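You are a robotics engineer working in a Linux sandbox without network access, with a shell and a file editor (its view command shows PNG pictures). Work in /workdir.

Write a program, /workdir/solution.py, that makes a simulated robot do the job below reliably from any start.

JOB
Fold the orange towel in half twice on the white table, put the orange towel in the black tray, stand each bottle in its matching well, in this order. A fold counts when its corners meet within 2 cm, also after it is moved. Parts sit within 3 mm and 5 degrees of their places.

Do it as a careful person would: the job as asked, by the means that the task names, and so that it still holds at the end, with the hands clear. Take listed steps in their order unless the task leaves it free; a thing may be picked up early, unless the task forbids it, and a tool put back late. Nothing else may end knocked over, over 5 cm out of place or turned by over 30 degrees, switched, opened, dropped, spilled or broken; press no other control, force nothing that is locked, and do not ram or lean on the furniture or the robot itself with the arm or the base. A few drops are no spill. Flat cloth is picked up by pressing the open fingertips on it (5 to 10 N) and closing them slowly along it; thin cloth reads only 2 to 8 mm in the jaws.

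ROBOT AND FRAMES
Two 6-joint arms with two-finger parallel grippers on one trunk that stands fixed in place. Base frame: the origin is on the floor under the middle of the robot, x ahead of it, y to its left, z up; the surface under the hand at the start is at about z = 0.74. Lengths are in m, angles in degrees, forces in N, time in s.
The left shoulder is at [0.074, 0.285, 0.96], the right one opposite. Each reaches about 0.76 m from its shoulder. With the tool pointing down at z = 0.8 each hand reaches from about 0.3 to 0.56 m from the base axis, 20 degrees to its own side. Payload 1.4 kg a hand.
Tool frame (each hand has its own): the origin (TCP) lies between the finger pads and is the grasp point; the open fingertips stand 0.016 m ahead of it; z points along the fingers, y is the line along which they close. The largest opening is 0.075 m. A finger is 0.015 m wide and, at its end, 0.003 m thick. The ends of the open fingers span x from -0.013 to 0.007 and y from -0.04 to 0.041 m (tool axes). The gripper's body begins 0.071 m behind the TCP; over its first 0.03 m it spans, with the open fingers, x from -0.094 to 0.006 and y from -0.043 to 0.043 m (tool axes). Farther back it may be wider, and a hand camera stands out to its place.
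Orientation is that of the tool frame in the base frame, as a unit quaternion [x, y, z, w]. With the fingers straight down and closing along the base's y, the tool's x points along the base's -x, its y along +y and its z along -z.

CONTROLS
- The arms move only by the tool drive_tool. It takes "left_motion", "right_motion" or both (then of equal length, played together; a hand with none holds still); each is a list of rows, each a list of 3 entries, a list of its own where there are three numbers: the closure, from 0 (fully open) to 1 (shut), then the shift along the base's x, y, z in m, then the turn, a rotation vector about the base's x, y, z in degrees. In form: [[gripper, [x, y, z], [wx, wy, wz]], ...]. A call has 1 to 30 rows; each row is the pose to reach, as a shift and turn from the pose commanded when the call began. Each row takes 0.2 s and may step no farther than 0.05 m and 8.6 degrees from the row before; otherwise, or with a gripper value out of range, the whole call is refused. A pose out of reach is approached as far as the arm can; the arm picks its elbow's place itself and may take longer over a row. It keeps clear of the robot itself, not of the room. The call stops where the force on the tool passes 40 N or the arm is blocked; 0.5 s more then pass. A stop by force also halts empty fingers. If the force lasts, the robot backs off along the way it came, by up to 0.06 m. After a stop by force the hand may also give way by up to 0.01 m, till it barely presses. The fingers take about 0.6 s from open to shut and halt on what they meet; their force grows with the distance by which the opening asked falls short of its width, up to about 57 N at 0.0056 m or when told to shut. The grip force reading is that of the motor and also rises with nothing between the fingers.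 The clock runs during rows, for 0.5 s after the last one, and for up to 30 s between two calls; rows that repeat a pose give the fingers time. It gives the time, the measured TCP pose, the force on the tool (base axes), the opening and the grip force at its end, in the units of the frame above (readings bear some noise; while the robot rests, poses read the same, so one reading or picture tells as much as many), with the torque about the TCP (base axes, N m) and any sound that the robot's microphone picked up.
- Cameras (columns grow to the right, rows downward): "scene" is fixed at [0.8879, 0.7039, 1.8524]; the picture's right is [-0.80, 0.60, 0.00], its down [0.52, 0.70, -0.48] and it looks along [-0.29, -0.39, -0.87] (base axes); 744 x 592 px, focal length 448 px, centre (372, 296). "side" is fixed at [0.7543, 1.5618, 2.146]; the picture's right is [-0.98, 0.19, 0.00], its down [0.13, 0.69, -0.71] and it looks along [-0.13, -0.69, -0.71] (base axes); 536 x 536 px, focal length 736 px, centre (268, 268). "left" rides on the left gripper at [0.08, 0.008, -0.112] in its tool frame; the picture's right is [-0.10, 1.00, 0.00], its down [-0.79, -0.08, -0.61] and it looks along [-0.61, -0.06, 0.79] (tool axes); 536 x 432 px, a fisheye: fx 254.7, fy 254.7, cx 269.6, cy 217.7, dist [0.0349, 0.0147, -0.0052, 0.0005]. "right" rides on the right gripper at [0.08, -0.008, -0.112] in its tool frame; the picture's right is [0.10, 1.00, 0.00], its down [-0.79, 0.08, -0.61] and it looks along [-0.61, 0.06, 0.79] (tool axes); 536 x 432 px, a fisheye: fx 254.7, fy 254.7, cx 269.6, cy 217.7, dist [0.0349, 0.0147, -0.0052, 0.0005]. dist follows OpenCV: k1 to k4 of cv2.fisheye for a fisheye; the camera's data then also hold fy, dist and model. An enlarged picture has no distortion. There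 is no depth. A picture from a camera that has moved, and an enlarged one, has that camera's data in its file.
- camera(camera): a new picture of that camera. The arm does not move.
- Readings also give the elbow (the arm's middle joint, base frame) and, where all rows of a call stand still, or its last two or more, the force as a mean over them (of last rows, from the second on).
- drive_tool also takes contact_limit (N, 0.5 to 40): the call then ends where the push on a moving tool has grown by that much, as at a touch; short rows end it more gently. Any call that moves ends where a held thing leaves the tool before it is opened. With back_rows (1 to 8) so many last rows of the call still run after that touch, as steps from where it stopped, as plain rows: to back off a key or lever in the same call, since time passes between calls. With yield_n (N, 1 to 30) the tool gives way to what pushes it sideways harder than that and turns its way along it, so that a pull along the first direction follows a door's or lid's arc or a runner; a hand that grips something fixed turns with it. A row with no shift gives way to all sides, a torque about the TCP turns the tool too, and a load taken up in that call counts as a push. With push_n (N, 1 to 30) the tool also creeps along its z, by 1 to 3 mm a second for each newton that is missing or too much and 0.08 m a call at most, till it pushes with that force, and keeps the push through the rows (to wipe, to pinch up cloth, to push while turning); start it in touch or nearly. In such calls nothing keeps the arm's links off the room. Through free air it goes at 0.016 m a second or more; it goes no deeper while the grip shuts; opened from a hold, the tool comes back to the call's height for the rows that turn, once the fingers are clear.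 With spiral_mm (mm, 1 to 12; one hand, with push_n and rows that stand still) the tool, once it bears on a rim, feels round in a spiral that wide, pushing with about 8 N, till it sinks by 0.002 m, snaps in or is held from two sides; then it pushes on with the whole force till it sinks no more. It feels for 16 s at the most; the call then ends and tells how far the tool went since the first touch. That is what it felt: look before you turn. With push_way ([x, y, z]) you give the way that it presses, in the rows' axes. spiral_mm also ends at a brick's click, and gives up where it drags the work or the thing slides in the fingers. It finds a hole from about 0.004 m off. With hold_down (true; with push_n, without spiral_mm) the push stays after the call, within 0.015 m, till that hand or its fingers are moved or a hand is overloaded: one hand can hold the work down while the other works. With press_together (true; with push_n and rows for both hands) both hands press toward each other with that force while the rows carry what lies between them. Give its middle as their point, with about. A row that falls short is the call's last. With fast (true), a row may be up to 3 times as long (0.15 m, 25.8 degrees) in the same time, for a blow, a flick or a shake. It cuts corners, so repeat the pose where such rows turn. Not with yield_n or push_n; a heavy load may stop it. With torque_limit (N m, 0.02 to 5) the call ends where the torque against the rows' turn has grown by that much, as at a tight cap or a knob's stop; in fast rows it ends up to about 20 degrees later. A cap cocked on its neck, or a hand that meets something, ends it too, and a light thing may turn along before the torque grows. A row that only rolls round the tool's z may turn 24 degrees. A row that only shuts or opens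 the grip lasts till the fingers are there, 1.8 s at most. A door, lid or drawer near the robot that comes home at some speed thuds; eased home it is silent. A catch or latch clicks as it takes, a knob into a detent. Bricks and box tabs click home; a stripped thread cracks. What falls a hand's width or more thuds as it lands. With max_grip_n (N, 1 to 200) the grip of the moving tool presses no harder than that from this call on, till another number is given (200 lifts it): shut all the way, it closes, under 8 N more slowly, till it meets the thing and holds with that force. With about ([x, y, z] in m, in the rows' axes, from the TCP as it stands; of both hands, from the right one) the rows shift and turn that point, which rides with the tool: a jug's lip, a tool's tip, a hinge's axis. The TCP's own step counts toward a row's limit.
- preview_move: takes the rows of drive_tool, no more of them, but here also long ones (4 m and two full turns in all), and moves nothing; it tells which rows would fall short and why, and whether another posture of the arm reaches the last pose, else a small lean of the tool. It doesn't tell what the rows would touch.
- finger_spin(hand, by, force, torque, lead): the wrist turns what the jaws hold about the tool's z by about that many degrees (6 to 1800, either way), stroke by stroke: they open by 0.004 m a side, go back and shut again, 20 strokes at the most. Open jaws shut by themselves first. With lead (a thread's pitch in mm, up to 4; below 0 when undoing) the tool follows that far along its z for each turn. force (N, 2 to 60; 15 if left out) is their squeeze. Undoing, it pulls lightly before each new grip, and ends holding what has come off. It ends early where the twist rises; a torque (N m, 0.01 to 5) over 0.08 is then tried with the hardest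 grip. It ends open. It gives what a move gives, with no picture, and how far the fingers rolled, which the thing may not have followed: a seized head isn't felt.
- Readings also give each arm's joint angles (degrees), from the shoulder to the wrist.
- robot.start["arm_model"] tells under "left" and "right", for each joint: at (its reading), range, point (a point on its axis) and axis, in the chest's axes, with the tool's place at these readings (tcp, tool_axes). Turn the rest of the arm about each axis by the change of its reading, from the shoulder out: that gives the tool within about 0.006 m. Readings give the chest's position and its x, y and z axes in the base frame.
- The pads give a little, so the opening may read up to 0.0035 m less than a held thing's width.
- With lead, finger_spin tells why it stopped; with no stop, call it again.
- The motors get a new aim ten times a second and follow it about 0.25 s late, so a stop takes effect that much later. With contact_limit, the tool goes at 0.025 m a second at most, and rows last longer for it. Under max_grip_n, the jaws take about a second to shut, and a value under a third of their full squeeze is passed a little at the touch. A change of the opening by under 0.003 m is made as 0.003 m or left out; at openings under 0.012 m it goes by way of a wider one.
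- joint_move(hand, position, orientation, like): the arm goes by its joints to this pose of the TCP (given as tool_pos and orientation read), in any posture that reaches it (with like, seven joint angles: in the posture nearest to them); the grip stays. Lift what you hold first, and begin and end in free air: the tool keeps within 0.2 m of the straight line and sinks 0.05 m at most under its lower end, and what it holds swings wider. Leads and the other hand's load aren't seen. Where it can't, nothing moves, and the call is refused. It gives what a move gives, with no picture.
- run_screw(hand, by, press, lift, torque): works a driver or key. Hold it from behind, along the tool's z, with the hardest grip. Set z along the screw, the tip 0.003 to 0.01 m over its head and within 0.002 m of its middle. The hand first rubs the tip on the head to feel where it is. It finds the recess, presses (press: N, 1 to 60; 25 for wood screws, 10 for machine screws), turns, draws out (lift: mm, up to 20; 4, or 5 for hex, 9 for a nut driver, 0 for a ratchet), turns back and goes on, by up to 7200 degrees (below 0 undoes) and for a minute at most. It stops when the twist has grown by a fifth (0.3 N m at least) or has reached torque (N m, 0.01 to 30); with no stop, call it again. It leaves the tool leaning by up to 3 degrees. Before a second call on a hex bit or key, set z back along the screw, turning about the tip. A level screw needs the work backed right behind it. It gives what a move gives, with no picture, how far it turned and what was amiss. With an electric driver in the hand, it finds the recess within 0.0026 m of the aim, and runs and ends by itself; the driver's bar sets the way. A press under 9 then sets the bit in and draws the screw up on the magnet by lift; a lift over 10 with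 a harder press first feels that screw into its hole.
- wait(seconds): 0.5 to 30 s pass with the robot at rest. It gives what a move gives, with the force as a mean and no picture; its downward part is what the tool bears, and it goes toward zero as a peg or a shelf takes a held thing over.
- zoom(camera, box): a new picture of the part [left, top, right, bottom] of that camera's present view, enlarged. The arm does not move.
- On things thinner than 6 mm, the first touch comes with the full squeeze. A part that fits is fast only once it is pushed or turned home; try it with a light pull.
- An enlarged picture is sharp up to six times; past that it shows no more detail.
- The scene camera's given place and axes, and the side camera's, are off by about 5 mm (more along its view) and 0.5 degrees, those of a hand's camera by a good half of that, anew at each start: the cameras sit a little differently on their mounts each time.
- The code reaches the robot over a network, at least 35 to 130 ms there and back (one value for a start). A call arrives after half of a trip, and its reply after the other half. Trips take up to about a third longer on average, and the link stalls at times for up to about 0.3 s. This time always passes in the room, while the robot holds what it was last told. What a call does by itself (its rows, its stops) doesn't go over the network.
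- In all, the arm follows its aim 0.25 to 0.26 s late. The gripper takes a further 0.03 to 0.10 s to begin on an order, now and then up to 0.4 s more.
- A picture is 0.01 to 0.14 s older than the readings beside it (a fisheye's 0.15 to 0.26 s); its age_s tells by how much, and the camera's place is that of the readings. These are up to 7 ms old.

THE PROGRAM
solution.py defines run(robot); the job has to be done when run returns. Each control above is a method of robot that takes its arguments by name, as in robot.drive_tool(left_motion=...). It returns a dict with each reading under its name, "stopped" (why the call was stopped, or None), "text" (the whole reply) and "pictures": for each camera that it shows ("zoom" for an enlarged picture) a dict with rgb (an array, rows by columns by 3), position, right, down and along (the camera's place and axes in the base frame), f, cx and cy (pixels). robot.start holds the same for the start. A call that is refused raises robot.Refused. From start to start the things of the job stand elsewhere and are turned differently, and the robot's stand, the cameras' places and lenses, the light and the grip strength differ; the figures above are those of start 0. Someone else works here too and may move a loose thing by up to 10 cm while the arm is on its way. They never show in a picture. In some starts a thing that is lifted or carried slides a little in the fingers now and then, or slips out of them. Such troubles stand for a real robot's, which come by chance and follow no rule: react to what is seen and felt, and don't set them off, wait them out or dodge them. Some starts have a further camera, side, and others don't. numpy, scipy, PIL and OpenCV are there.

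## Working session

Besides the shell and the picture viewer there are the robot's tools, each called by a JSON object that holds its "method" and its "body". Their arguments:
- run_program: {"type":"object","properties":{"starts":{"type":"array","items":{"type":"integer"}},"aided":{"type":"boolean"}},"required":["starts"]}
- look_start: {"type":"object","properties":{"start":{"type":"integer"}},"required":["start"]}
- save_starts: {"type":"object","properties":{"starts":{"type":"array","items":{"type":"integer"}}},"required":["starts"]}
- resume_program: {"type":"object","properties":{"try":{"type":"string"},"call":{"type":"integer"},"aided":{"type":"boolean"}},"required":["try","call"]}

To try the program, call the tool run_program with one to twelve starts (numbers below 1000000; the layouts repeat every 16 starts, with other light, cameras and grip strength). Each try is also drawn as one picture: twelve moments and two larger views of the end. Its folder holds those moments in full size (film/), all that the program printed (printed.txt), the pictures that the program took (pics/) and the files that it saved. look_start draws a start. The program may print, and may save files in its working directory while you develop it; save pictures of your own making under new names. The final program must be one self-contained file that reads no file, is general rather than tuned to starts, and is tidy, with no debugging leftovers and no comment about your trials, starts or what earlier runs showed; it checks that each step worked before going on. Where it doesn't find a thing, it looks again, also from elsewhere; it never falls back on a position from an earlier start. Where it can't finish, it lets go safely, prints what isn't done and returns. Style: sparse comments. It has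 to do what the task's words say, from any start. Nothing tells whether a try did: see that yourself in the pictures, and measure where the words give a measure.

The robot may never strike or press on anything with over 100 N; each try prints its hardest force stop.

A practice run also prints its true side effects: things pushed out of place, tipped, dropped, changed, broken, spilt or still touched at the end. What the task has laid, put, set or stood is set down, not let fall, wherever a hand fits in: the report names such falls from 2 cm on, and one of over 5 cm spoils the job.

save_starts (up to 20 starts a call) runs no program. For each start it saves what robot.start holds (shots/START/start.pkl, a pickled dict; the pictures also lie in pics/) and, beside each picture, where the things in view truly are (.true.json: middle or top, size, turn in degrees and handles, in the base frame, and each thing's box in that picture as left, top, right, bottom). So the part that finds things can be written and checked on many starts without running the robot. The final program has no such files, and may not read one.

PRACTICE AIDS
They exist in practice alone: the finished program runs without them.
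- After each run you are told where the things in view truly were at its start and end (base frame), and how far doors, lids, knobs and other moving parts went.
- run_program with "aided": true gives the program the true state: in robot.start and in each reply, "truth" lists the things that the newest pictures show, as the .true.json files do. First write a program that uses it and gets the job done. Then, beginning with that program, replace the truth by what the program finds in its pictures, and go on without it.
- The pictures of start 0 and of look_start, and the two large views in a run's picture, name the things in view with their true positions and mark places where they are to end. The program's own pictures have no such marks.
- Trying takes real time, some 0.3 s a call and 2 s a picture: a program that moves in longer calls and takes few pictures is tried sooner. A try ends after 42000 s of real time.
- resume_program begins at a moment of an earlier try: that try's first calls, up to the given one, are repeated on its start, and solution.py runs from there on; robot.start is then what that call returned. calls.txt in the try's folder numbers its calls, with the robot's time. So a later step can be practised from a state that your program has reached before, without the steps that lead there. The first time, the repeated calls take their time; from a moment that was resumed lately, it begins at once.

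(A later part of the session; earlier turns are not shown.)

```bash
cd /workdir && cat src/f_*.py
```

```text
SLACK = [a + b for a in (0, 180) for b in range(-45, 46, 15)]
Hold = namedtuple('Hold', 'inset bite bank opening yaw tilt faces hem beyond')
HOLDS_BY_LAYERS = {1: (Hold(0.024, 0.022, 4, 0.068, 0, -20, ONE_LAYER, 0.039, (0.0025, -0.013)),
                       Hold(0.024, 0.022, 4, 0.068, 0, -20, ONE_LAYER, 0.039, (-0.004, -0.008))),
                   2: (Hold(0.02, 0.018, 22, 0.075, 0, 28, ROLLED, 0.0, (0.003, 0.0)),
                       Hold(0.03, 0.027, 12, 0.072, -180, 28, TWO_LAYERS, 0.05, (0.0225, 0.006)))}


def carry(rig, paths, step):
    arrived = rig.together(paths, step)
    if any(arm.width < 0.001 for arm in paths):
        raise Setback('the towel left the fingers')
    if not arrived:
        raise Setback('the arms were held up')


class HeldEdge:
    """The near edge of the towel, held by its two corners and folded away from the robot.

    A loose corner is pinched up into a hem, which uses up some of its length and springs open when it is let go.
    The first fold is laid a little to one side, as its outer layer loses length in the second.
    """

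    def __init__(self, rig, tray, right, left, layers):
        self.rig, self.tray, self.layers, self.corners = rig, tray, layers, {rig.right: right, rig.left: left}
        self.sign, self.holds = {rig.right: 1, rig.left: -1}, dict(zip(self.corners, HOLDS_BY_LAYERS[layers]))
        self.across, self.thick = heading(left.tip - right.tip), 0.005 * layers - 0.001
        self.span, self.slack, self.inset, self.tilt, self.grips = SIDE / layers, 0.006, {}, {}, {}
        for arm, hold in self.holds.items():
            offset = hold.bite * way(self.across - 90) + self.sign[arm] * hold.inset * way(self.across)
            self.grips[arm] = offset, grip_rot(arm, self.corners[arm].tip + offset, self.across + hold.yaw, (0, -10, 10),
                                               leaning(self.across - 90, hold.bank), hold.tilt)
        self.reachable = all(rot is not None for _, rot in self.grips.values())

    def take(self):
        """Grips both corners, notes how far in from the sides the fingers have shut, and gives the edge's middle."""
        left, tips = self.rig.left, []
        left.travel(*left.eased(at(self.corners[left].tip + [0.02, 0.02], TABLE + 0.15), self.grips[left][1]))
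        for arm, corner in self.corners.items():
            tip, grip = scoop(arm, corner, *self.grips[arm], self.holds[arm].opening, corner_near, self.holds[arm].faces)
            self.tilt[arm] = math.degrees(math.asin(arm.rot[:2, 2] @ way(self.across + self.holds[arm].yaw)))
            self.inset[arm] = (grip - tip + self.grips[arm][0]) / 2 @ way(self.across) * self.sign[arm] - 0.002
            tips.append(tip)
        if self.layers == 2:
            self.span = (tips[1] - tips[0]) @ way(self.across)
        LOG('insets', list(self.inset.values()), dist(*tips), self.across, list(self.tilt.values()))
        LOG('snap', self.rig, at(sum(tips) / 2, 0.77), 0.04 + self.span / 2)
        return sum(tips) / 2

    def pose(self, arm, lower, short, height, bank, across):
        """The pose that holds a corner so far short of its lower one, and so high."""
        hold, ahead = self.holds[arm], way(across - 90)
        flap = at((SIDE / 2 - short) * ahead, height)
        point = at(lower - SIDE / 2 * ahead + self.sign[arm] * self.inset[arm] * way(across), arm.floor) + flap - hold.hem * unit(flap)
        return arm.eased(point, leaning(across - 90, bank) @ tool_rot(across + hold.yaw, self.tilt[arm]))

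    def move(self, legs, step=0.03):
        carry(self.rig, {arm: [leg[arm] for leg in legs] for arm in self.sign}, step)

    def sweep(self, middle, *legs, across=90):
        """Moves the edge through legs of (short, height, bank), as measured from the middle of the far edge."""
        self.move([{arm: self.pose(arm, middle - sign * (self.span - self.slack) / 2 * way(across), *leg, across)
                    for arm, sign in self.sign.items()} for leg in legs])

    def lower_corners(self, middle):
        """The free corners as each hand sees its own, and the heading of their edge; None if they lie badly."""
        lower = {}
        for arm, sign in self.sign.items():
            guess, out = middle - [0, sign * self.span / 2], way(-45 * sign)
            shape = Shape.find(arm.look(), guess, 0.15, arm.floor + self.thick)
            good = [c.tip for c in (shape.corners + [shape.extreme(out)] if shape else [])
                    if (c.clean > 0.4 or self.layers > 1) and c.out @ out > 0.85 and dist(c.tip, guess) < 0.08]
            LOG('lower', arm.hand, guess, shape and [(c.tip, c.clean) for c in shape.corners if dist(c.tip, guess) < 0.09])
            if not good:
                return None
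            lower[arm] = max(good, key=lambda tip: tip @ out)
        edge = lower[self.rig.left] - lower[self.rig.right]
        LOG('edge', np.linalg.norm(edge), heading(edge))
        return (lower, heading(edge)) if abs(np.linalg.norm(edge) - self.span) < 0.02 * self.layers and abs(heading(edge) - 90) < 10 * self.layers else None

    def land(self, lower, across):
        """Sets the held corners down on the free ones, along a path that brings the fold no farther than its place."""
        sag, ahead = {arm: np.zeros(3) for arm in lower}, way(across - 90)

        def over(short, height):
            slack = np.array([0, max(0, self.span - dist(*lower.values()))]) / 2
            return {arm: self.pose(arm, tip + (self.holds[arm].beyond - self.sign[arm] * slack) @ way([across - 90, across]) + sag[arm][:2],
                                   short, height + 1.5 * self.thick + sag[arm][2], -30, across) for arm, tip in lower.items()}

        for legs in ([(0.085, 0.104)], [(0.064, 0.099), (0.043, 0.069), (0.03, 0.044)]):
            self.move([over(*leg) for leg in legs], 0.015)
            sag = {arm: arm.aim - arm.pos for arm in lower}
        for arm, sign in self.sign.items():
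            view = self.tray.hide_wells(arm.look()) if arm is self.rig.right else arm.look()
            seen = corner_near(view, lower[arm], way(across - 90 - 45 * sign), arm.floor + self.holds[arm].faces, 0.025)
            LOG('lower', arm.hand, None if seen is None else 1000 * (seen - lower[arm]), 1000 * (arm.aim - arm.pos))
            lower[arm] = lower[arm] if seen is None else seen
        self.move([over(0.019, 0.024), over(0.011, 0.012)], 0.01)
        LOG('tips', [(1000 * (arm.tips - at(tip, arm.floor)), round(arm.width, 4), round(math.degrees(math.asin(arm.rot[:2, 2] @ ahead))), round(self.tilt[arm])) for arm, tip in lower.items()])
        LOG('snap', self.rig, at(sum(lower.values()) / 2 - 0.08 * ahead, 0.77), 0.05 + self.span / 2)
        self.unroll({arm: tip + sag[arm][:2] for arm, tip in lower.items() if self.holds[arm].hem}, across, sag)
        for arm in lower:
            if not self.holds[arm].hem:
                arm.open(0.018 + self.thick, 4)
                arm.follow([arm.eased(arm.aim + at(out * ahead, rise), arm.aim_rot, about=np.zeros(3))
                            for out, rise in ((0.019, 0.012), (0.026, 0.06))], 0.02)
        LOG('snap', self.rig, at(sum(lower.values()) / 2 - 0.08 * ahead, 0.77), 0.05 + self.span / 2)

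    def unroll(self, lower, across, sag):
        """Lets go so that the nearer finger flips the hem open."""
        ahead, width = way(across - 90), 0.04

        def pose(arm, short, height):
            hold = self.holds[arm]
            rot, inward = tool_rot(across + hold.yaw, self.tilt[arm]), hold.beyond[1] + self.sign[arm] * self.inset[arm]
            point = at(lower[arm] - short * ahead + inward * way(across), arm.floor + 0.01 * (self.layers - 1) + height + sag[arm][2])
            return arm.eased(point, rot, about=TIPS - np.sign(rot[:2, 1] @ ahead) * np.array([0, width / 2, 0]))

        for arm in lower:
            arm.grip = np.linspace(1, closure(width), 6)
        self.rig.play({arm: arm.steps([pose(arm, 0.066, 0.018)], count=4) + [pose(arm, 0.066, 0.018)] * 3 for arm in lower}, max_grip_n=200)
        legs = (0.058, 0.019), (0.043, 0.026), (0.025, 0.031), (0.005, 0.031), (0.0, 0.06)
        self.rig.together({arm: [pose(arm, *leg) for leg in legs] for arm in lower}, 0.01)

    def stroking(self, arm, tip, short, height, bank, across):
        point = at(tip + np.array([-short, 0.02 * self.sign[arm]]) @ way([across - 90, across]), arm.floor + height)
        return arm.eased(point, leaning(across - 90, bank) @ tool_rot(across + self.holds[arm].yaw, self.tilt[arm]))

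    def smooth(self, corners, across):
        """Strokes out the kinks that the fingers have left in the corners."""
        top = 2 * self.thick
        legs = [(0.045, top + 0.06), (0.045, top + 0.01), (0.012, top + 0.005)] + [(0.012, top / 2 - 0.012)] * 2 + [(0.012, top + 0.1)]
        for arm in corners:
            arm.grip = 1.0
        self.rig.together({arm: [self.stroking(arm, tip, *leg, 0, across) for leg in legs] for arm, tip in corners.items()}, 0.015)

    def iron(self, corners, across):
        """Runs the shut fingers close over the top layer and out to its corners, which opens a hem or drives out a ridge."""
        top = 0.011 * self.layers + 0.005
        for arm in reversed(corners):
            arm.travel(*self.stroking(arm, corners[arm], 0.125, top + 0.05, -25, across), 0)
        for legs in ([(0.115, 0.02)], [(0.11, 0), (0.035, 0), (0.015, 0.006), (0, 0.012), (0, 0.1)]):
            sag = {arm: arm.aim - arm.pos for arm in corners}
            self.rig.together({arm: [self.stroking(arm, tip + sag[arm][:2], short, top + rise + sag[arm][2], -25, across) for short, rise in legs]
                               for arm, tip in corners.items()}, 0.008)

    def ledges(self, corners, across):
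        """How far the top layer ends short of the outline, ahead and aside, at each of these corners; their places are updated."""
        left, ledges = self.rig.left, np.zeros((len(corners), 2))
        z = left.floor + 2 * LAYER * self.layers
        self.rig.right.park()
        for i, arm in enumerate(corners):
            view, sides = left.peer(corners[arm]), way([across - 90, across - 90 - 90 * self.sign[arm]])
            LOG('view', 'peer', view, corners[arm], across - 90 - 45 * self.sign[arm], self.layers, left.floor)
            tip = corner_near(view, corners[arm], unit(sides.sum(0)), [z, z], 0.07)
            if tip is not None:
                corners[arm], ledges[i] = tip, [ledge(view, tip, *pair, z) for pair in (sides, sides[::-1])]
        LOG('gap', 1000 * ledges.ravel())
        return ledges

    def neaten(self, corners, across):
        """Smooths the loose corners, irons them while they fall short, and gives the gap that is left between the layers."""
        self.smooth(corners, across)
        loose = {arm: tip for arm, tip in corners.items() if self.holds[arm].hem}
        for left in (2, 1, 0):
            ledges = self.ledges(loose, across)
            if ledges[:, 0].max() < 0.009 + 0.004 * self.layers or not left:
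                return np.linalg.norm(ledges, axis=1).max()
            self.iron(loose, across)

    def shake_out(self, end):
        """Hangs the towel up and lays it down again, brushing the table so that the far edge trails."""
        self.sweep(end, (0.05, 0.28, 0), (-0.05, 0.385, 0))
        self.rig.wait()
        LOG('snap', self.rig, at(end, 0.93), 0.28)
        LOG('hands', [1000 * arm.tips for arm in self.sign])
        self.sweep(end, (-0.03, 0.352, 0), (0.06, 0.338, 0), (0.095, 0.3, 0), (0.135, 0.25, 0))

    def fold(self, end):
        """Draws the towel in till the middle of its far edge lies here, folds it over and gives the gap between its corners."""
        self.sweep(self.take() + SIDE * way(self.across - 90), (SIDE - 0.015, 0.06, 15), across=self.across)
        self.sweep(end, (0.15, 0.16, 12), (0.165, 0.24, 5))
        for attempt in range(3 if self.layers == 1 else 1):
            if attempt:
                self.shake_out(end)
            LOG('snap', self.rig, at(end - [0.08, 0], 0.83), 0.1 + self.span / 2)
            self.sweep(end, (0.175, 0.185, 0), (0.125, 0.128, -15) if self.layers == 1 else (0.112, 0.116, -15))
            lower = self.lower_corners(end)
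            if lower:
                self.land(*lower)
                return self.neaten(*lower)
        raise Setback('the towel did not lie down straight')


class TowelJob:
    """Spreads the towel beside the tray, folds it twice and lays it in the tray."""

    def __init__(self, rig, tray):
        self.rig, self.tray, self.table = rig, tray, Table(tray)
        self.brink = self.table.low[0] + 0.025
        self.low = np.array([max(self.brink + 0.04, 0.31), tray.middle[1] + TRAY_HALF[1] + 0.05])
        self.least = np.array([max(self.brink + 0.01, 0.26), self.low[1] - 0.035])
        self.middle, self.folds, self.doubled, self.hoists, self.loose = self.low + SIDE / 2, 0, False, 0, 45
        self.gap, self.pulls = 0.0, 70

    def survey(self, half=0.2):
        """Looks at the towel from above; again if it was seen only in part or at a slant, or not at all."""
        shape, points = None, self.middle + box_rim(np.array([half, half]), 3)
        for shift in ([0, 0], [0.15, 0], [0, 0.2], [0, -0.25], [0.2, 0.2]):
            view, first = self.rig.left.overlook(at(points, TABLE)), shape is None
            shape = Shape.find(view, points.mean(0), table=self.table) or shape
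            if shape is None:
                points = self.low + SIDE / 2 + shift + box_rim(np.array([0.2, 0.2]), 3)
            elif first and shape.area > 0.75 * SIDE ** 2 and any(c.clean < 0.3 and shape.masked(c.tip) for c in shape.quad.values()):
                points = np.concatenate([tip + box_rim(np.array([0.02, 0.02]), 1) for tip in shape.oblong()[0]])
            elif first and (shape.hidden.mean() > 0.15 or shape.hidden[shape.rim[:, 0] < shape.middle[0]].any()
                            or shape.area < 0.065 and dist(view.pos[:2], shape.middle) > 0.16):
                points = (shape.rim + unit(shape.rim - shape.middle) * (0.06 * shape.hidden[:, None] + 0.01))[::15]
            else:
                break
        if shape is None:
            raise Setback('the towel is not to be seen')
        self.middle = shape.middle
        LOG('shape', shape)
        return shape

    def ready(self, shape):
        """Whether the towel lies flat with its near corners where the hands can take them."""
        right, left, base = shape.quad['NR'], shape.quad['NL'], self.rig.right.kin.base
        return (shape.flat and abs(heading(left.tip - right.tip) - 90) < 22 and right.tip[1] > self.low[1] - 0.042
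                and min(right.tip[0], left.tip[0]) > max(self.brink, 0.275)
                and dist(right.tip, base) < 0.572 and HeldEdge(self.rig, self.tray, right, left, 1).reachable)

    def tip_rot(self, corner):
        """How the left hand takes the towel at a point of its rim; None where it can't, as beside the tray or over the table's edge."""
< truncated lines 236-277 >
...d where to; dragging unfurls whatever trails behind."""
        nearly = shape.area > 0.78 * SIDE ** 2 and sum(c.clean > 0.25 for c in shape.quad.values()) > 1
        pulls = self.tautening(shape, pulled, True) + self.tautening(shape, pulled, False) if nearly else []
        for name, corner, goal in itertools.chain(pulls, self.unfurling(shape, pulled)):
            if (goal > self.least).all() and self.tip_rot(corner) is not None:
                LOG('pull', (0.0, name, corner, self.within_reach(goal)))
                return name, corner, self.within_reach(goal)
        return 'C', Corner(shape.middle, way(0), 0.0, 180.0), self.low + SIDE / 2

    def grab(self, corner, misses):
        """Pinches a corner with the left hand, farther in if it is ragged or was missed; gives the hand's turn and how far in."""
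        rot = self.tip_rot(corner)
        inset, *how = (0.015, 0.06, tip_near, 0.007) if corner.clean > 0.6 and not misses else (0.03 + 0.01 * min(misses, 3), 0.07, None, 1)
        pinch(self.rig.left, corner, -corner.out * inset, rot, *how)
        return rot, inset

    def drag(self, corner, goal, misses):
        arm, (rot, inset) = self.rig.left, self.grab(corner, misses)
        yaw = heading(-rot[:, 0])
        spin = np.clip(wrap(heading(goal - self.low - SIDE / 2) - heading(corner.out)), -45, 45)
        spin = wrap(np.clip(wrap(yaw + spin - arm.radial(goal)), -90, 90) + arm.radial(goal) - yaw)
        start, end = arm.tips[:2], goal - way(heading(corner.out) + spin) * inset
        path = [arm.eased(at(start + (end - start) * t, arm.floor + 0.03), turn(UP, spin * t) @ rot) for t in (0.25, 0.5, 0.75, 1)]
        arm.follow(path + [arm.eased(at(end, arm.floor + 0.012), path[-1][1])], 0.03)
        let_go(arm)

    def untuck(self, shape, name):
        """Lifts an edge beyond a corner that is turned under, so that this falls out, and sets it down with the corner trailing."""
        arm, opposite, ends = self.rig.left, shape.neighbour(name, 2), [shape.neighbour(name, k) for k in (1, 3)]
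        missing = sum(ends) - opposite
        gone = shape.nearest(missing) - missing
        for end in sorted(ends, key=lambda end: -unit(end - missing) @ gone):
            back = unit(end - missing)
            hang = float(np.clip(2 * gone @ back + 0.025, 0.08, 0.15))
            edge = Corner(shape.nearest(missing + (hang + 0.02) * back), unit(end - opposite), 0.0, 180.0)
            rot = self.tip_rot(edge)
            if rot is not None:
                break
        LOG('pull', (0.0, 'untuck', edge, missing))
        grip = pinch(arm, edge, -0.018 * edge.out, rot, 0.055, None, 1)[1]
        legs = (-0.2, 0.1, 0.5), (-0.5, 0.3, 1.1), (-0.5, 0.3, 1.1), (-0.3, 0.42, 0.8), (0, 0.53, 0.5), (0.22, 0.6, 0.17)
        arm.follow([arm.eased(at(grip + hang * (far * back - inward * edge.out), arm.floor + hang * height), rot) for far, inward, height in legs], 0.02)
        LOG('snap', self.rig, at(grip, 0.78), 0.17)
        let_go(arm)
        corner = self.survey().corner(heading(0.6 * edge.out - back))
        LOG('pull', (0.0, 'freed', corner, missing))
        self.drag(corner._replace(clean=1.0), self.within_reach(missing + 0.03 * unit(missing - opposite)), 0)

    def hoist(self, shape, misses):
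        """Hangs the towel from a corner, so that its layers fall apart, and lays it down trailing."""
        corners = [shape.corner(out) for out in np.roll((45, 315, 135, 225), -self.hoists)]
        corners = [corner for corner in corners if self.tip_rot(corner) is not None] + [Corner(shape.middle, way(0), 0.0, 180.0)]
        corner = max(corners, key=lambda corner: corner.clean > 0.6)
        LOG('pull', (0.0, 'hoist', corner, self.low))
        arm, rot, legs = self.rig.left, self.grab(corner, misses)[0], [(0.12, 0.2, 0.3), (0.25, 0.27, 0.47), (0.25, 0.27, 0.47)]
        self.hoists += 1
        carry(self.rig, {arm: [arm.eased(at(self.low + leg[:2], TABLE + leg[2]), rot) for leg in legs]}, 0.035)
        LOG('snap', self.rig, at(self.low + [0.25, 0.27], 0.98), 0.3)
        legs = [(0.23, 0.26, 0.39), (0.16, 0.2, 0.27), (0.08, 0.12, 0.13), (0.03, 0.06, 0.035), (0.02, 0.05, 0.015)]
        arm.follow([arm.eased(at(self.low + leg[:2], arm.floor + leg[2]), rot) for leg in legs], 0.03)
        let_go(arm)
        self.middle, self.doubled = self.low + 0.18, False

    @staticmethod
    def tucked(streak):
        """The corner that has stayed short of its place through these pulls and shapes, though drawn taut twice, or None."""
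        short = {name: min((sum(max(shape.lack(name, k), 0) for k in (1, 2, 3)) for _, shape in streak), default=0) for name in DIAGONALS}
        name = max(short, key=short.get)
        taut = sum(wrap(DIAGONALS.get(pull, 0) - DIAGONALS[name], 180) == 0 for pull, _ in streak)
        return name if short[name] > 0.055 and taut > 1 else None

    def spread(self):
        pulled, streak, misses, rumpled = [], [], 0, 0
        while self.pulls:
            self.pulls -= 1
            shape = self.survey(0.21 if pulled or self.hoists else 0.15)
            if self.ready(shape):
                return shape.quad['NR'], shape.quad['NL']
            if not misses:
                streak = streak + [(pulled and pulled[-1] or 'C', shape)] if shape.area > 0.75 * SIDE ** 2 and not shape.flat else []
            rumpled = (rumpled + 1) * (shape.area < 0.72 * SIDE ** 2)
            name, corner, goal = self.next_pull(shape, pulled)
            tucked = self.tucked(streak)
            try:
                if self.doubled or rumpled > 9:
                    self.hoist(shape, misses)
                    pulled, rumpled = [], 0
                elif tucked:
                    pulled, streak = pulled + ['C'], []
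                    self.untuck(shape, tucked)
                else:
                    self.drag(corner, goal, misses)
                    pulled.append(name)
                misses = 0
            except Setback as setback:
                LOG('setback', setback)
                let_go(self.rig.left)
                pulled, misses = pulled + [name] * (misses > 0), misses + 1
        raise Setback('the towel would not lie flat')

    def fold_across(self):
        right, left = self.spread()
        LOG('stage', 'fold1')
        self.fold(HeldEdge(self.rig, self.tray, right, left, 1), max(self.brink + 0.17, 0.42))

    def fold(self, edge, far):
        end = np.array([far, self.low[1] + edge.span / 2])
        self.gap, self.middle = edge.fold(end), end - [SIDE / 4, 0]

    def measure(self):
        """The outline and its rectangle, if the towel lies as it should after the folds so far."""
        shape = self.survey(SIDE / self.folds / 3 + 0.05)
        box, full = shape.oblong()
        size = sorted([dist(box[0], box[1]), dist(box[0], box[3])])
        self.along = wrap(heading(max(box[1] - box[0], box[3] - box[0], key=np.linalg.norm)) + 45, 180) - 45
        LOG('oblong', size, full, heading(box[1] - box[0]))
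        LOG('snap', self.rig, at(shape.middle, 0.75), SIDE / self.folds * 0.65)
        whole = [full > 0.8 and abs(size[0] - SIDE / 2) < 0.035 and abs(size[1] - long) < 0.025 + long / 12 for long in (SIDE, SIDE / 2)]
        if not whole[self.folds - 1]:
            self.folds, self.doubled = whole[0] + 2 * whole[1], not any(whole) and shape.area < 0.65 * SIDE ** 2
            raise Setback('the fold came out crooked')
        return shape, box

    def slide(self, arm, start, goal, spin, yaws=range(-120, 121, 10)):
        """Presses the open fingers on the middle of the folded towel and moves it along, turning it by spin."""
        yaw = min(yaws, key=lambda a: max(abs(a - arm.radial(start)), abs(a + spin - arm.radial(goal(1)))))
        pose = lambda xy, z, share: arm.eased(at(xy, z), tool_rot(yaw + spin * share), 22)
        arm.travel(*pose(start, TABLE + 0.06, 0), MAX_OPEN)
        sag = (arm.aim - arm.pos)[:2]
        arm.follow([pose(start + sag, z, 0) for z in (TABLE + 0.035, TABLE - 0.006)], 0.008)
        LOG('press', 1000 * (arm.tips - at(start, TABLE)), rig_force(arm))
        shares = np.linspace(0, 1, 5 + int(abs(spin) / 6))[1:]
        arm.follow([pose(start + (goal(t) - start) * min(1, 2 * t) + sag, TABLE - 0.006, t) for t in shares], 0.015)
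        arm.shift(UP * 0.06)
        self.middle = goal(1)

    def swivel(self, box):
        """Turns the strip till it points away from the robot."""
        along = self.along
        goal = lambda t: np.array([0.355 + SIDE / 2, self.low[1] + np.abs(way(along * (1 - t))) @ [SIDE / 4, SIDE / 2 + 0.02]])
        self.slide(self.rig.left, box.mean(0), goal, -along - np.clip(along / 4, -9, 9), along + np.array([-270, -90, 90, 270]))

    def fold_along(self):
        for _ in range(4):
            shape, box = self.measure()
            across = heading(box[1] - box[0])
            if dist(box[0], box[1]) < dist(box[0], box[3]) and abs(across - 90) < 15 and box[:2, 0].min() > 0.32:
                edge = HeldEdge(self.rig, self.tray, shape.extreme(way(across + 135)), shape.extreme(way(across + 45)), 2)
                if edge.reachable:
                    LOG('stage', 'take2')
                    return self.fold(edge, max(self.brink + 0.15, 0.41))
            self.swivel(box)
        raise Setback('the strip could not be turned')

    def line_up(self, place):
        """Brings the folded towel to a place with its last fold towards the tray, and gives the middle of that fold.

        It is turned close by, where the hand stands upright and both fingers bear on it.
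        """
        wanted, pivot = heading(self.tray.rot[:, 0]) + 135, np.array([max(self.brink + 0.14, 0.37), self.low[1] + 0.115])
        for left in range(6, -1, -1):
            shape, box = self.measure()
            LOG('order')
            middle = box.mean(0)
            self.loose = heading(max(box - middle, key=lambda v: v @ way(self.loose)))
            spin = wrap(wanted - self.loose)
            LOG('loose', self.loose, spin)
            if abs(spin) < 8 and dist(middle, place) < 0.02 or not left:
                return Corner(shape.nearest(box[[0, 3]].mean(0)), unit(box[0] - box[1]), 0.0, 180.0)
            goal = pivot if abs(spin) > 25 else place + 0.006 * unit(place - middle)
            step = spin / math.ceil(abs(spin) / 115 + 1e-6)
            self.slide(self.rig.left, middle, lambda t: goal, step + np.clip(step / 4, -9, 9))
            self.loose += 0.9 * step

    def stow(self):
        """Takes the towel by its last fold and draws it low over the wells into the tray.

        The hand grips banked and then rights itself: the slack that this gives the upper layers keeps them from shifting.
        """
        arm, edge = self.rig.right, self.line_up(self.tray.place(0.005, TRAY_HALF[1] + 0.06 + SIDE / 4)[:2])
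        self.rig.left.park()
        self.tray = find_tray(arm, self.tray)
        inward, into, offset = heading(-edge.out), heading(self.tray.rot[:, 1]), -0.024 * edge.out
        rot = grip_rot(arm, edge.tip + offset, inward - 90, bank=leaning(inward, 33), least=0)
        start = (at(scoop(arm, edge, offset, rot, MAX_OPEN, edge_near, ROLLED + 0.003)[1], 0) - self.tray.middle) @ self.tray.rot[:, 1]
        pose = lambda y, z, bank: arm.eased(at(self.tray.place(0.005, y), arm.floor + z), leaning(into, bank) @ tool_rot(into - 90))
        end = BAY - SIDE / 4 + 0.026
        LOG('snap', self.rig, at(arm.tips[:2] + [0, 0.06], 0.76), 0.14)
        carry(self.rig, {arm: [pose(start - 0.005, 0.035, 10), pose(0.18, 0.066, -10), pose(0.125, 0.068, -20), pose(0.07, 0.066, -20)]}, 0.02)
        LOG('bank', round(math.degrees(math.asin(arm.rot[1, 2]))), round(1000 * (arm.tips[2] - TABLE)))
        LOG('snap', self.rig, at(arm.tips[:2] + [0, 0.06], 0.78), 0.16)
        self.middle = self.tray.middle[:2]
        carry(self.rig, {arm: [pose(0.04, 0.05, -27), pose(0, 0.03, -33), pose(-0.05, 0.022, -35), pose(end, 0.02, -35), pose(end, 0.014, -5)]}, 0.02)
        LOG('snap', self.rig, at(arm.tips[:2] + [0, 0.06], 0.76), 0.16)
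        arm.grip = np.linspace(1, closure(0.045), 6)
        arm.follow([pose(end, 0.014, -5)] * 7 + [pose(end - 0.004, 0.035, 0), pose(end - 0.004, 0.08, 0), pose(end + 0.02, 0.16, 0)], 0.015, max_grip_n=200)

    def settle(self):
        """Checks that the towel lies within the tray's walls, and slides it there if it does not."""
        arm = self.rig.right
        for left in (2, 1, 0):
            self.tray = find_tray(arm, self.tray)
            shape, bay = Shape.find(arm.look(), self.tray.middle, 0.35, TABLE + RIM, self.table), self.tray.place(0, BAY)[:2]
            LOG('snap', self.rig, self.tray.place(0, BAY), 0.16)
            if shape is None or self.tray.gap(shape.middle) > 0.03:
                self.folds, self.middle = 2, self.low + SIDE / 2 if shape is None else shape.middle
                raise Setback('the towel is not in the tray')
            local = (shape.rim - bay) @ self.tray.rot[:2, :2]
            LOG('stowed', 1000 * local.min(0), 1000 * local.max(0), shape.area / SIDE ** 2, shape.oblong()[1])
            if (np.abs(local) < BAY_HALF + 0.008).all():
                return
            start = bay + np.clip(shape.middle - bay, -0.06, 0.06)
            if left:
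                self.slide(arm, start, lambda t: start + bay - shape.middle, 0)
        raise Setback('the towel hangs out of the tray')

    def lay_off(self):
        """Frees both hands after a setback; what they still hold is drawn out along the table, not dropped."""
        rig = self.rig
        for arm in (rig.right, rig.left):
            if arm.grip < 0.9 or arm.width < 0.001:
                let_go(arm)
                arm.park()
        homes = {rig.right: self.low, rig.left: self.low + [0, SIDE / (1 + self.folds)]}
        holding = [arm for arm in homes if arm.grip > 0.9]
        if holding and self.folds < 2:
            legs = [(0.2, 0.3), (0.17, 0.17), (0, 0.06), (0, 0.015)] if max(arm.pos[2] for arm in holding) > TABLE + 0.1 else [(0, 0.015)]
            rig.together({arm: [arm.eased(at(homes[arm] + [x, 0], arm.floor + z), arm.aim_rot) for x, z in legs] for arm in holding})
        for arm in holding:
            arm.follow([(arm.aim + UP * (arm.floor + 0.02 + RIM * (self.tray.gap(arm.tips) < 0.02) - arm.tips[2]), arm.aim_rot)], 0.02)
            let_go(arm)
            arm.park()

    def work(self):
        """Folds and stows the towel, going back a step where one has failed; tells whether it lies in the tray."""
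        for _ in range(7):
            try:
                for self.folds, step in list(enumerate((self.fold_across, self.fold_along, self.stow, self.settle)))[self.folds:]:
                    LOG('stage', step.__name__)
                    step()
                return True
            except Setback as setback:
                LOG('setback', setback)
                self.lay_off()
                if self.folds == 2 and self.tray.gap(self.middle) < 0.03:
                    self.folds = 3
        return False
```

```bash
cd /workdir && sed -n 232,280p src/f_towel.py; cat src/e_cloth.py src/h_run.py
```

```text
                and dist(right.tip, base) < 0.572 and HeldEdge(self.rig, self.tray, right, left, 1).reachable)

    def tip_rot(self, corner):
        """How the left hand takes the towel at a point of its rim; None where it can't, as beside the tray or over the table's edge."""
        if corner.tip[0] > max(self.brink - 0.005, 0.22) and self.tray.gap(corner.tip - 0.02 * corner.out) > 0.03:
            return grip_rot(self.rig.left, corner.tip, heading(corner.out), SLACK)

    def unfurling(self, shape, pulled):
        """Corners worth dragging while the towel is rumpled, each with its goal, the best first."""
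        corners = dict(shape.quad, L=shape.extreme(way(90)))
        goals = {'NR': [0, 0.035], 'NL': [0.02, 0.51], 'FL': [0.36, 0.5], 'FR': [SIDE + 0.03, 0.02], 'L': [0.28, 0.52]}
        if not pulled and shape.area < 0.5 * SIDE ** 2:
            wishes = [('L', 0.1)]
        elif corners['NR'].clean < 0.3:
            wishes = [('FL', 0.09), ('NR', 0.05)]
        elif corners['NL'].clean < 0.3:
            wishes = [('NR', 0.14), ('FR', 0.09), ('NL', 0.06)]
        else:
            wishes = [('NR', 0.06), ('FR', 0.09), ('NL', 0.12)]
        spent = pulled[-2:] if set(pulled[-2:]) in ({'NR', 'FL'}, {'NL', 'FR'}) else pulled[-1:]
        for name, least in wishes + [(name, 0.04) for name in ('FL', 'FR', 'NR', 'NL', 'L')]:
            corner, goal = corners[name], self.low + goals[name]
            if name not in spent and dist(goal, corner.tip) > least and unit(goal - corner.tip) @ corner.out > -0.2:
                yield name, corner, goal

    def tautening(self, shape, pulled, choosy):
        """As unfurling, for a towel that is nearly flat; it is drawn only about along a diagonal, as any other pull pleats it."""
        corners, pulls = shape.quad, []
        across = dict(zip(corners, np.roll([c.tip for c in corners.values()], 2, 0)))
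        lacks = {name: SIDE * 2 ** 0.5 - 0.015 - dist(c.tip, across[name]) for name, c in corners.items()}
        for name, corner in corners.items():
            if corner.clean > 0.25 and not (choosy and (name in pulled[-1:] or not shape.flat and lacks[name] < max(lacks.values()) - 0.008)):
                out = unit(corner.tip - across[name])
                place = self.low + [0.005, -0.008] + SIDE / 2 * (1 + 2 ** 0.5 * way(DIAGONALS[name]))
                along = max((place - corner.tip) @ out, 0.03 if shape.flat else 0.035 + max(lacks[name], 0.01) * 0.8 + 0.005 * np.clip(len(pulled) - 5, 0, 8))
                aside = np.clip((place - corner.tip) @ way(heading(out) + 90), -0.7 * along, 0.7 * along)
                goal = corner.tip + along * out + aside * way(heading(out) + 90)
                pulls.append((dist(goal, place) + 0.05 * pulled[-4:].count(name), name, corner, goal))
        return [pull[1:] for pull in sorted(pulls, key=lambda pull: pull[0])]

    def within_reach(self, goal):
        base, goal = self.rig.left.kin.base, np.clip(goal, self.least, self.table.high - 0.03)
        return base + unit(goal - base) * min(dist(goal, base), 0.7)

    def next_pull(self, shape, pulled):
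        """The corner to drag next and where to; dragging unfurls whatever trails behind."""
        nearly = shape.area > 0.78 * SIDE ** 2 and sum(c.clean > 0.25 for c in shape.quad.values()) > 1
        pulls = self.tautening(shape, pulled, True) + self.tautening(shape, pulled, False) if nearly else []
        for name, corner, goal in itertools.chain(pulls, self.unfurling(shape, pulled)):
Corner = namedtuple('Corner', 'tip out clean opening')
DIAGONALS = {'NR': 225, 'NL': 135, 'FL': 45, 'FR': 315}
LAYER = 0.006
ONE_LAYER, TWO_LAYERS, ROLLED = np.array([[0.001, 0.005], [0.002, 0.008], [0.005, 0.01]])


class Shape:
    """The outline of the towel as it lies, running anticlockwise, and its corners."""
    STEP = 0.002

    def __init__(self, rim, hidden, area):
        self.rim, self.hidden, self.area = rim, hidden, area
        self.middle = (rim.min(0) + rim.max(0)) / 2
        self.corners = self._corners()

    @classmethod
    def find(cls, view, middle, half=0.42, z=TABLE + 0.005, table=None):
        cell = half / 220
        grid = at(lattice(middle[:2] - half, middle[:2] + half, cell), z)
        seen = (view.sample(view.clear, grid) > 0.5).astype(np.uint8)
        seen[[0, -1]], seen[:, [0, -1]] = 0, 0
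        if table:
            seen[~table.holds(grid, -0.03)] = 0
        cloth = cv2.GaussianBlur(view.sample(view.tint('orange'), grid), (0, 0), 1.0) * seen > 0.5
        rims = cv2.findContours(cloth.astype(np.uint8), cv2.RETR_EXTERNAL, cv2.CHAIN_APPROX_NONE)[0]
        rim = max(rims, key=cv2.contourArea, default=None)
        if rim is None or cv2.contourArea(rim) < 400:
            return None
        cols, rows = rim[::-1, 0].T
        points, hidden = grid[rows, cols, :2], cv2.erode(seen, np.ones((5, 5), np.uint8))[rows, cols] == 0
        points = (np.roll(points, 1, 0) + points + np.roll(points, -1, 0)) / 3
        run = np.concatenate([[0], np.cumsum(np.linalg.norm(np.diff(points, axis=0), axis=1))])
        even = np.stack([np.interp(np.arange(0, run[-1], cls.STEP), run, c) for c in (*points.T, hidden)], -1)
        return cls(even[:, :2], even[:, 2] > 0, cv2.contourArea(rim) * cell ** 2)

    def _corners(self):
        n = len(self.rim)
        back, ahead = (unit(np.roll(self.rim, k, 0) - self.rim) for k in (10, -10))
        bend = np.degrees(np.arctan2(back[:, 1] * ahead[:, 0] - back[:, 0] * ahead[:, 1], (back * ahead).sum(1))) % 360
        corners = []
        for i in np.flatnonzero((bend < 150) & (bend <= np.min([np.roll(bend, k) for k in range(-10, 11)], 0))):
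            if self.hidden[np.arange(i - 6, i + 7) % n].any():
                continue
            arms, rough = [], 0.0
            for side in (-1, 1):
                index = (i + side * np.arange(3, 26)) % n
                points = self.rim[index[~self.hidden[index]]]
                arms.append(unit(points[len(points) // 2:].mean(0) - points[:len(points) // 2].mean(0)))
                rough = max(rough, np.abs((points - points.mean(0)) @ [-arms[-1][1], arms[-1][0]]).max())
            opening = (heading(arms[0]) - heading(arms[1])) % 360
            clean = ramp(abs(opening - 88), 32, 10) * ramp(rough, 0.005, 0.0018)
            corners.append(Corner(self.rim[i], -way(heading(arms[1]) + opening / 2), float(clean), opening))
        return [corner for corner in corners if corner.opening < 160]

    def nearest(self, point):
        return self.rim[np.linalg.norm(self.rim - point, axis=1).argmin()]

    def masked(self, point):
        return (np.linalg.norm(self.rim[self.hidden] - point, axis=1) < 0.05).any()

    def extreme(self, out):
        """The part of the outline that lies farthest in one direction, as a corner."""
        reach = np.where(self.hidden, -9, self.rim @ out)
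        return Corner(self.rim[reach > reach.max() - 0.003].mean(0), out, 0.0, 170.0)

    def corner(self, toward):
        """What serves best as the corner that points about this way."""
        out = way(toward)
        return max(self.corners + [self.extreme(out)],
                   key=lambda c: c.clean + 0.4 * ramp(c.opening, 150, 100) + 0.8 * c.out @ out + 10 * c.tip @ out)

    def quad(self):
        return {name: self.corner(out) for name, out in DIAGONALS.items()}

    def neighbour(self, name, steps):
        """The tip of the corner that comes so many steps after this one."""
        names = list(DIAGONALS)
        return self.quad[names[names.index(name) + steps - 4]].tip

    def lack(self, name, steps):
        return SIDE * (1, 2 ** 0.5)[steps == 2] - dist(self.quad[name].tip, self.neighbour(name, steps))

    @property
    def flat(self):
        """Whether it shows four square corners a full side apart, with straight edges between them."""
        corners = list(self.quad.values())
        return all(a.clean > 0.25 and abs(dist(a.tip, b.tip) - SIDE) < 0.033 and self.strays(b.tip, a.tip) < 0.017
                   for a, b in zip(corners, corners[1:] + corners[:1]))

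    def oblong(self):
        """The corners of the least rectangle round it, near right, near left, far left, far right, and how full that is."""
        middle, size, spin = cv2.minAreaRect(self.rim.astype(np.float32))
        box = cv2.boxPoints((middle, size, spin)).astype(float)
        return np.array([box[(box @ way(out)).argmax()] for out in (225, 135, 45, 315)]), self.area / (size[0] * size[1])

    def strays(self, a, b):
        """How far the outline departs from the straight line, on its way from one point to another."""
        i, j = (np.linalg.norm(self.rim - p, axis=1).argmin() for p in (a, b))
        index = np.arange(i, i + (j - i) % len(self.rim) + 1) % len(self.rim)
        return np.abs((self.rim[index] - a) @ way(heading(b - a) + 90))[~self.hidden[index]].max(initial=0)


def tip_near(view, guess, out, z, radius, band=1.0):
    """The outermost bit of towel around a point, or None where the towel does not end there; z gives its lower and upper face."""
    grid = lattice(guess - radius, guess + radius, 0.001)
    around = (np.linalg.norm(grid - guess, axis=-1) < radius) & (np.abs((grid - guess) @ [-out[1], out[0]]) < band)
    cloth = np.all([view.sample(view.tint('orange'), at(grid, level)) > 0.5 for level in z], 0) & around
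    count, labels, stats, _ = cv2.connectedComponentsWithStats(cv2.morphologyEx(cloth.astype(np.uint8), cv2.MORPH_OPEN, np.ones((3, 3), np.uint8)))
    if count < 2 or stats[1:, cv2.CC_STAT_AREA].max() < 30:
        return None
    points = grid[labels == 1 + stats[1:, cv2.CC_STAT_AREA].argmax()]
    reach = points @ out
    tip = points[reach > reach.max() - 0.0012].mean(0)
    return tip if dist(tip, guess) < radius - 0.004 and view.sample(view.clear, at([tip + 0.004 * out], z[1]))[0] > 0.5 else None


def edge_near(view, guess, out, z, radius):
    """Where the towel ends on the line through a point."""
    seen = tip_near(view, guess, out, z, radius, 0.004)
    return None if seen is None else guess + out * ((seen - guess) @ out)


def corner_near(view, guess, out, z, radius):
    """Where the outermost edges of a corner would meet, whichever layer they belong to."""
    guess = tip_near(view, guess, out, z, radius)
    if guess is None:
        return None
    sides = way(heading(out) + np.array([45, -45]))
    edges = [edge_near(view, guess - 0.022 * other, side, z, 0.025) for side, other in (sides, sides[::-1])]
    return guess + sum(side * ((edge - guess) @ side) for side, edge in zip(sides, edges) if edge is not None)


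def ledge(view, tip, side, other, z):
    """How far the top layer's edge lies in from the outline on one side of a corner; an edge is sharper than a wrinkle."""
    depths, rows = np.arange(0, 0.05, 0.0005), np.arange(0.016, 0.036, 0.001)
    light, sharp = np.log(view.rgb[..., 0] + 0.05), 0
    for slope in np.arange(-0.5, 0.51, 0.05):
        line = tip - rows[:, None, None] * (other + slope * side) - (depths[:, None] - 0.022 * slope) * side
        near, far = (view.sample(light, at(line - gap * side, z)) - view.sample(light, at(line + gap * side, z)) for gap in (0.0012, 0.0036))
        sharp = np.maximum(sharp, np.percentile(near - far / 3, 25, axis=0))
    return depths[sharp > 0.07].max(initial=0.0015) - 0.0015


def grip_rot(arm, point, yaw, slack=(0,), bank=np.eye(3), least=-20):
    """A turn of the hand that reaches the table here and closes about across yaw, or None."""
    best = (-1e9, None)
    for off, tilt in itertools.product(slack, range(least, 43, 4)):
        rot = bank @ tool_rot(yaw + off, tilt)
        margin = min(arm.margin(at(point, z) - rot @ TIPS, rot) for z in (TABLE - 0.012, TABLE + 0.05))
        score = min(margin, 25) - 0.1 * abs(tilt) - 0.1 * abs(wrap(off, 180)) - 0.01 * abs(wrap(yaw + off - arm.radial(point)))
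        best = max(best, (score, rot, margin), key=lambda b: b[0])
    return best[1] if best[2] > 14 else None


def pinch(arm, corner, offset, rot, width, locate, within=0.003, faces=ONE_LAYER):
    """Presses the open fingertips down at an offset from a corner of the towel and shuts them along the table.

    Gives the corner and where the fingers met. The corner is measured anew close by, unless it is too ragged for that (locate is None).
    """
    if rot is None:
        raise Setback('the towel is out of reach')
    drop = abs(rot[2, 1]) * width / 2
    pose = lambda xy, z: (at(xy, z + drop + abs(rot[2, 0]) * TIP_HALF) - rot @ TIPS, rot)
    hover = corner.tip + offset - 0.015 * rot[:2, 0]
    arm.travel(*arm.eased(at(hover, TABLE + 0.1), rot), width)
    arm.follow([arm.eased(at(hover, TABLE + 0.05 + drop), rot, 12)], 0.03)
    view = arm.look()
    seen = locate and locate(view, corner.tip, corner.out, arm.floor + faces, 0.045)
    tip = corner.tip if seen is None else seen
    beyond, *inside = view.sample(view.tint('orange'), at(tip - corner.out * np.array([[-0.035], [0.02], [0.04], [0.06]]), TABLE))
    if max(inside) < 0.5 or locate and beyond > 0.5:
        raise Setback('the towel is not where it was')
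    LOG('hover', arm.hand, 1000 * (tip - corner.tip))
    give = float(np.clip(0.06 * dist(tip, arm.kin.base) ** 2, 0.005, 0.012))
    aim, deep = tip + offset + (arm.aim - arm.pos)[:2], np.clip(arm.floor, TABLE - 0.003, TABLE + 0.003) - give - 0.001
    for attempt in range(4):
        arm.follow([pose(aim, deep + 0.04)], 0.02)
        arm.follow([pose(aim, deep)], 0.008)
        view = locate and arm.look()
        if abs(arm.lowest - TABLE) > 0.025:
            raise Setback('the hand did not get down to the table')
        arm.floor = arm.lowest
        seen = locate and locate(view, tip, corner.out, arm.floor + faces, 0.03)
        tip = tip if seen is None else seen
        miss = tip + offset - arm.tips[:2]
        LOG('touch', arm.hand, 'floor', arm.floor, 'miss', 1000 * miss, seen is None, rig_force(arm))
        if attempt == 3 or np.linalg.norm(miss) < within and arm.floor - deep > give / 2:
            break
        aim, deep = aim + miss, min(arm.floor - give, TABLE)
        arm.shift(UP * (arm.floor + 0.025 - deep))
    wanted = 8 if drop < 0.003 else 3
    if arm.force[2] > wanted + 5:
        deep = max(deep, arm.floor - max(0.003, (arm.floor - deep) * (wanted + 3) / arm.force[2]))
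    for _ in range(3):
        if arm.force[2] > wanted:
            break
        deep, before = deep - 0.004, arm.floor
        arm.follow([pose(aim, deep)])
        arm.floor = arm.lowest
        if before - arm.floor < 0.0015:
            break
    shut = arm.shut_along([pose(aim, deep - drop * ramp(row, 0.5, 10)) for row in range(1, 14)], 3, max_grip_n=40)
    grip = arm.tips[:2]
    LOG('shut', arm.hand, 1000 * (arm.tips - at(tip + offset, arm.floor)), rig_force(arm))
    arm.follow([pose(aim, arm.floor + 0.025 - drop)], 0.02)
    LOG('held', arm.hand, arm.width)
    if not shut or arm.width < 0.001:
        raise Setback('the fingers did not catch the towel')
    return tip, grip


def scoop(arm, corner, offset, rot, width, locate, faces):
    """A pinch with a banked hand, tried up to three times, each a little otherwise."""
    if rot is None:
        raise Setback('the towel is out of reach')
    closing = rot[:2, 1] * math.copysign(1, rot[:2, 1] @ offset)
    for left, deeper, bank in ((2, 0, 0), (1, 0.003, -2), (0, 0, 2)):
        try:
            return pinch(arm, corner, offset + deeper * closing, leaning(heading(closing), bank) @ rot, width, locate, faces=faces)
        except Setback as setback:
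            LOG('setback', setback)
            let_go(arm)
            if not left:
                raise


def let_go(arm, width=0.04, back=np.zeros(2)):
    arm.open(width, max_grip_n=200)
    arm.shift(at(back, 0.015))
    arm.travel(*arm.eased(at(arm.tips, TABLE + 0.12), arm.aim_rot))


def find_tray(arm, known=None):
    """Looks for the tray where it was last seen, else all over the table."""
    middle = known.middle[:2] if known else np.array([0.4, -0.1])
    for shift in ([0, 0], [0, 0.06], [0.08, 0], [-0.08, 0], [0, -0.1], [0.1, 0.1], [-0.08, 0.1]):
        view = arm.overlook(at(middle + shift + box_rim(TRAY_HALF + (0 if known else 0.03), 3), TABLE + RIM / 2))
        tray = Tray.find(view, known and known.colours)
        if tray:
            return tray.levelled()
    raise Setback('the tray is not to be seen')


def true_arms(rig):
    """Finds the offsets of both arms' joints from several views of the tray, and gives the tray."""
    arms, sights = [rig.right, rig.left], []
    rig.left.park()
    tray = find_tray(rig.right)

    def misfit(x):
        level, rows = turn(UP, x[14]), [x[:12] / 0.03, x[14:]]
        for i, read, middle, rot in sights:
            pos, turned = arms[i].kin.offset_pose(*read, x[6 * i:6 * i + 6])
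            rows += [(pos + turned @ middle - at(x[12:14], TABLE + RIM)) / 0.003,
                     cv2.Rodrigues(turned @ rot @ level.T)[0].ravel() / [0.01, 0.01, 0.005]]
        return np.concatenate(rows)

    x = np.concatenate([np.zeros(12), tray.middle[:2], [0.0]])
    for i, arm in enumerate(arms):
        for pose in arm.vantages(tray.outline, 5):
            arm.travel(*pose, MAX_OPEN)
            seen = Tray.find(arm.look(), tray.colours)
            LOG('tray', arm.hand, seen and 1000 * seen.middle, seen and Rot.from_matrix(seen.rot).as_rotvec(degrees=True))
            if seen:
                sights.append((i, arm.read, (seen.middle - arm.pos) @ arm.rot, arm.rot.T @ seen.rot))
                x = least_squares(misfit, x, loss='soft_l1', f_scale=2).x
                arm.correct(x[6 * i:6 * i + 6])
        arm.park()
    rig.right.correct(x[:6])
    tray = Tray(at(x[12:14], TABLE + RIM), x[14], tray.colours)
    LOG('offsets', np.degrees(x[:6]), np.degrees(x[6:12]), 1000 * x[12:14], x[14], np.abs(misfit(x)).mean())
    LOG('keep', rig, tray)
    return tray


def run(robot):
    rig, undone = Rig(robot), ['fold the towel and put it in the tray', 'stand the bottles in their wells']
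    try:
        towel = TowelJob(rig, true_arms(rig))
        if towel.work():
            del undone[0]
            LOG('stage', 'bottles')
            undone = [f'stand the {colour} bottle in its well' for colour in BottleJob(rig, towel.tray, towel.table).stand_all()]
            if towel.gap > 0.02:
                undone.append('make the corners of the towel meet')
    except Setback as setback:
        print('Stopped:', setback)
    for arm in (rig.right, rig.left):
        arm.park()
    print('Not done: ' + '; '.join(undone) if undone else 'Done.')
```

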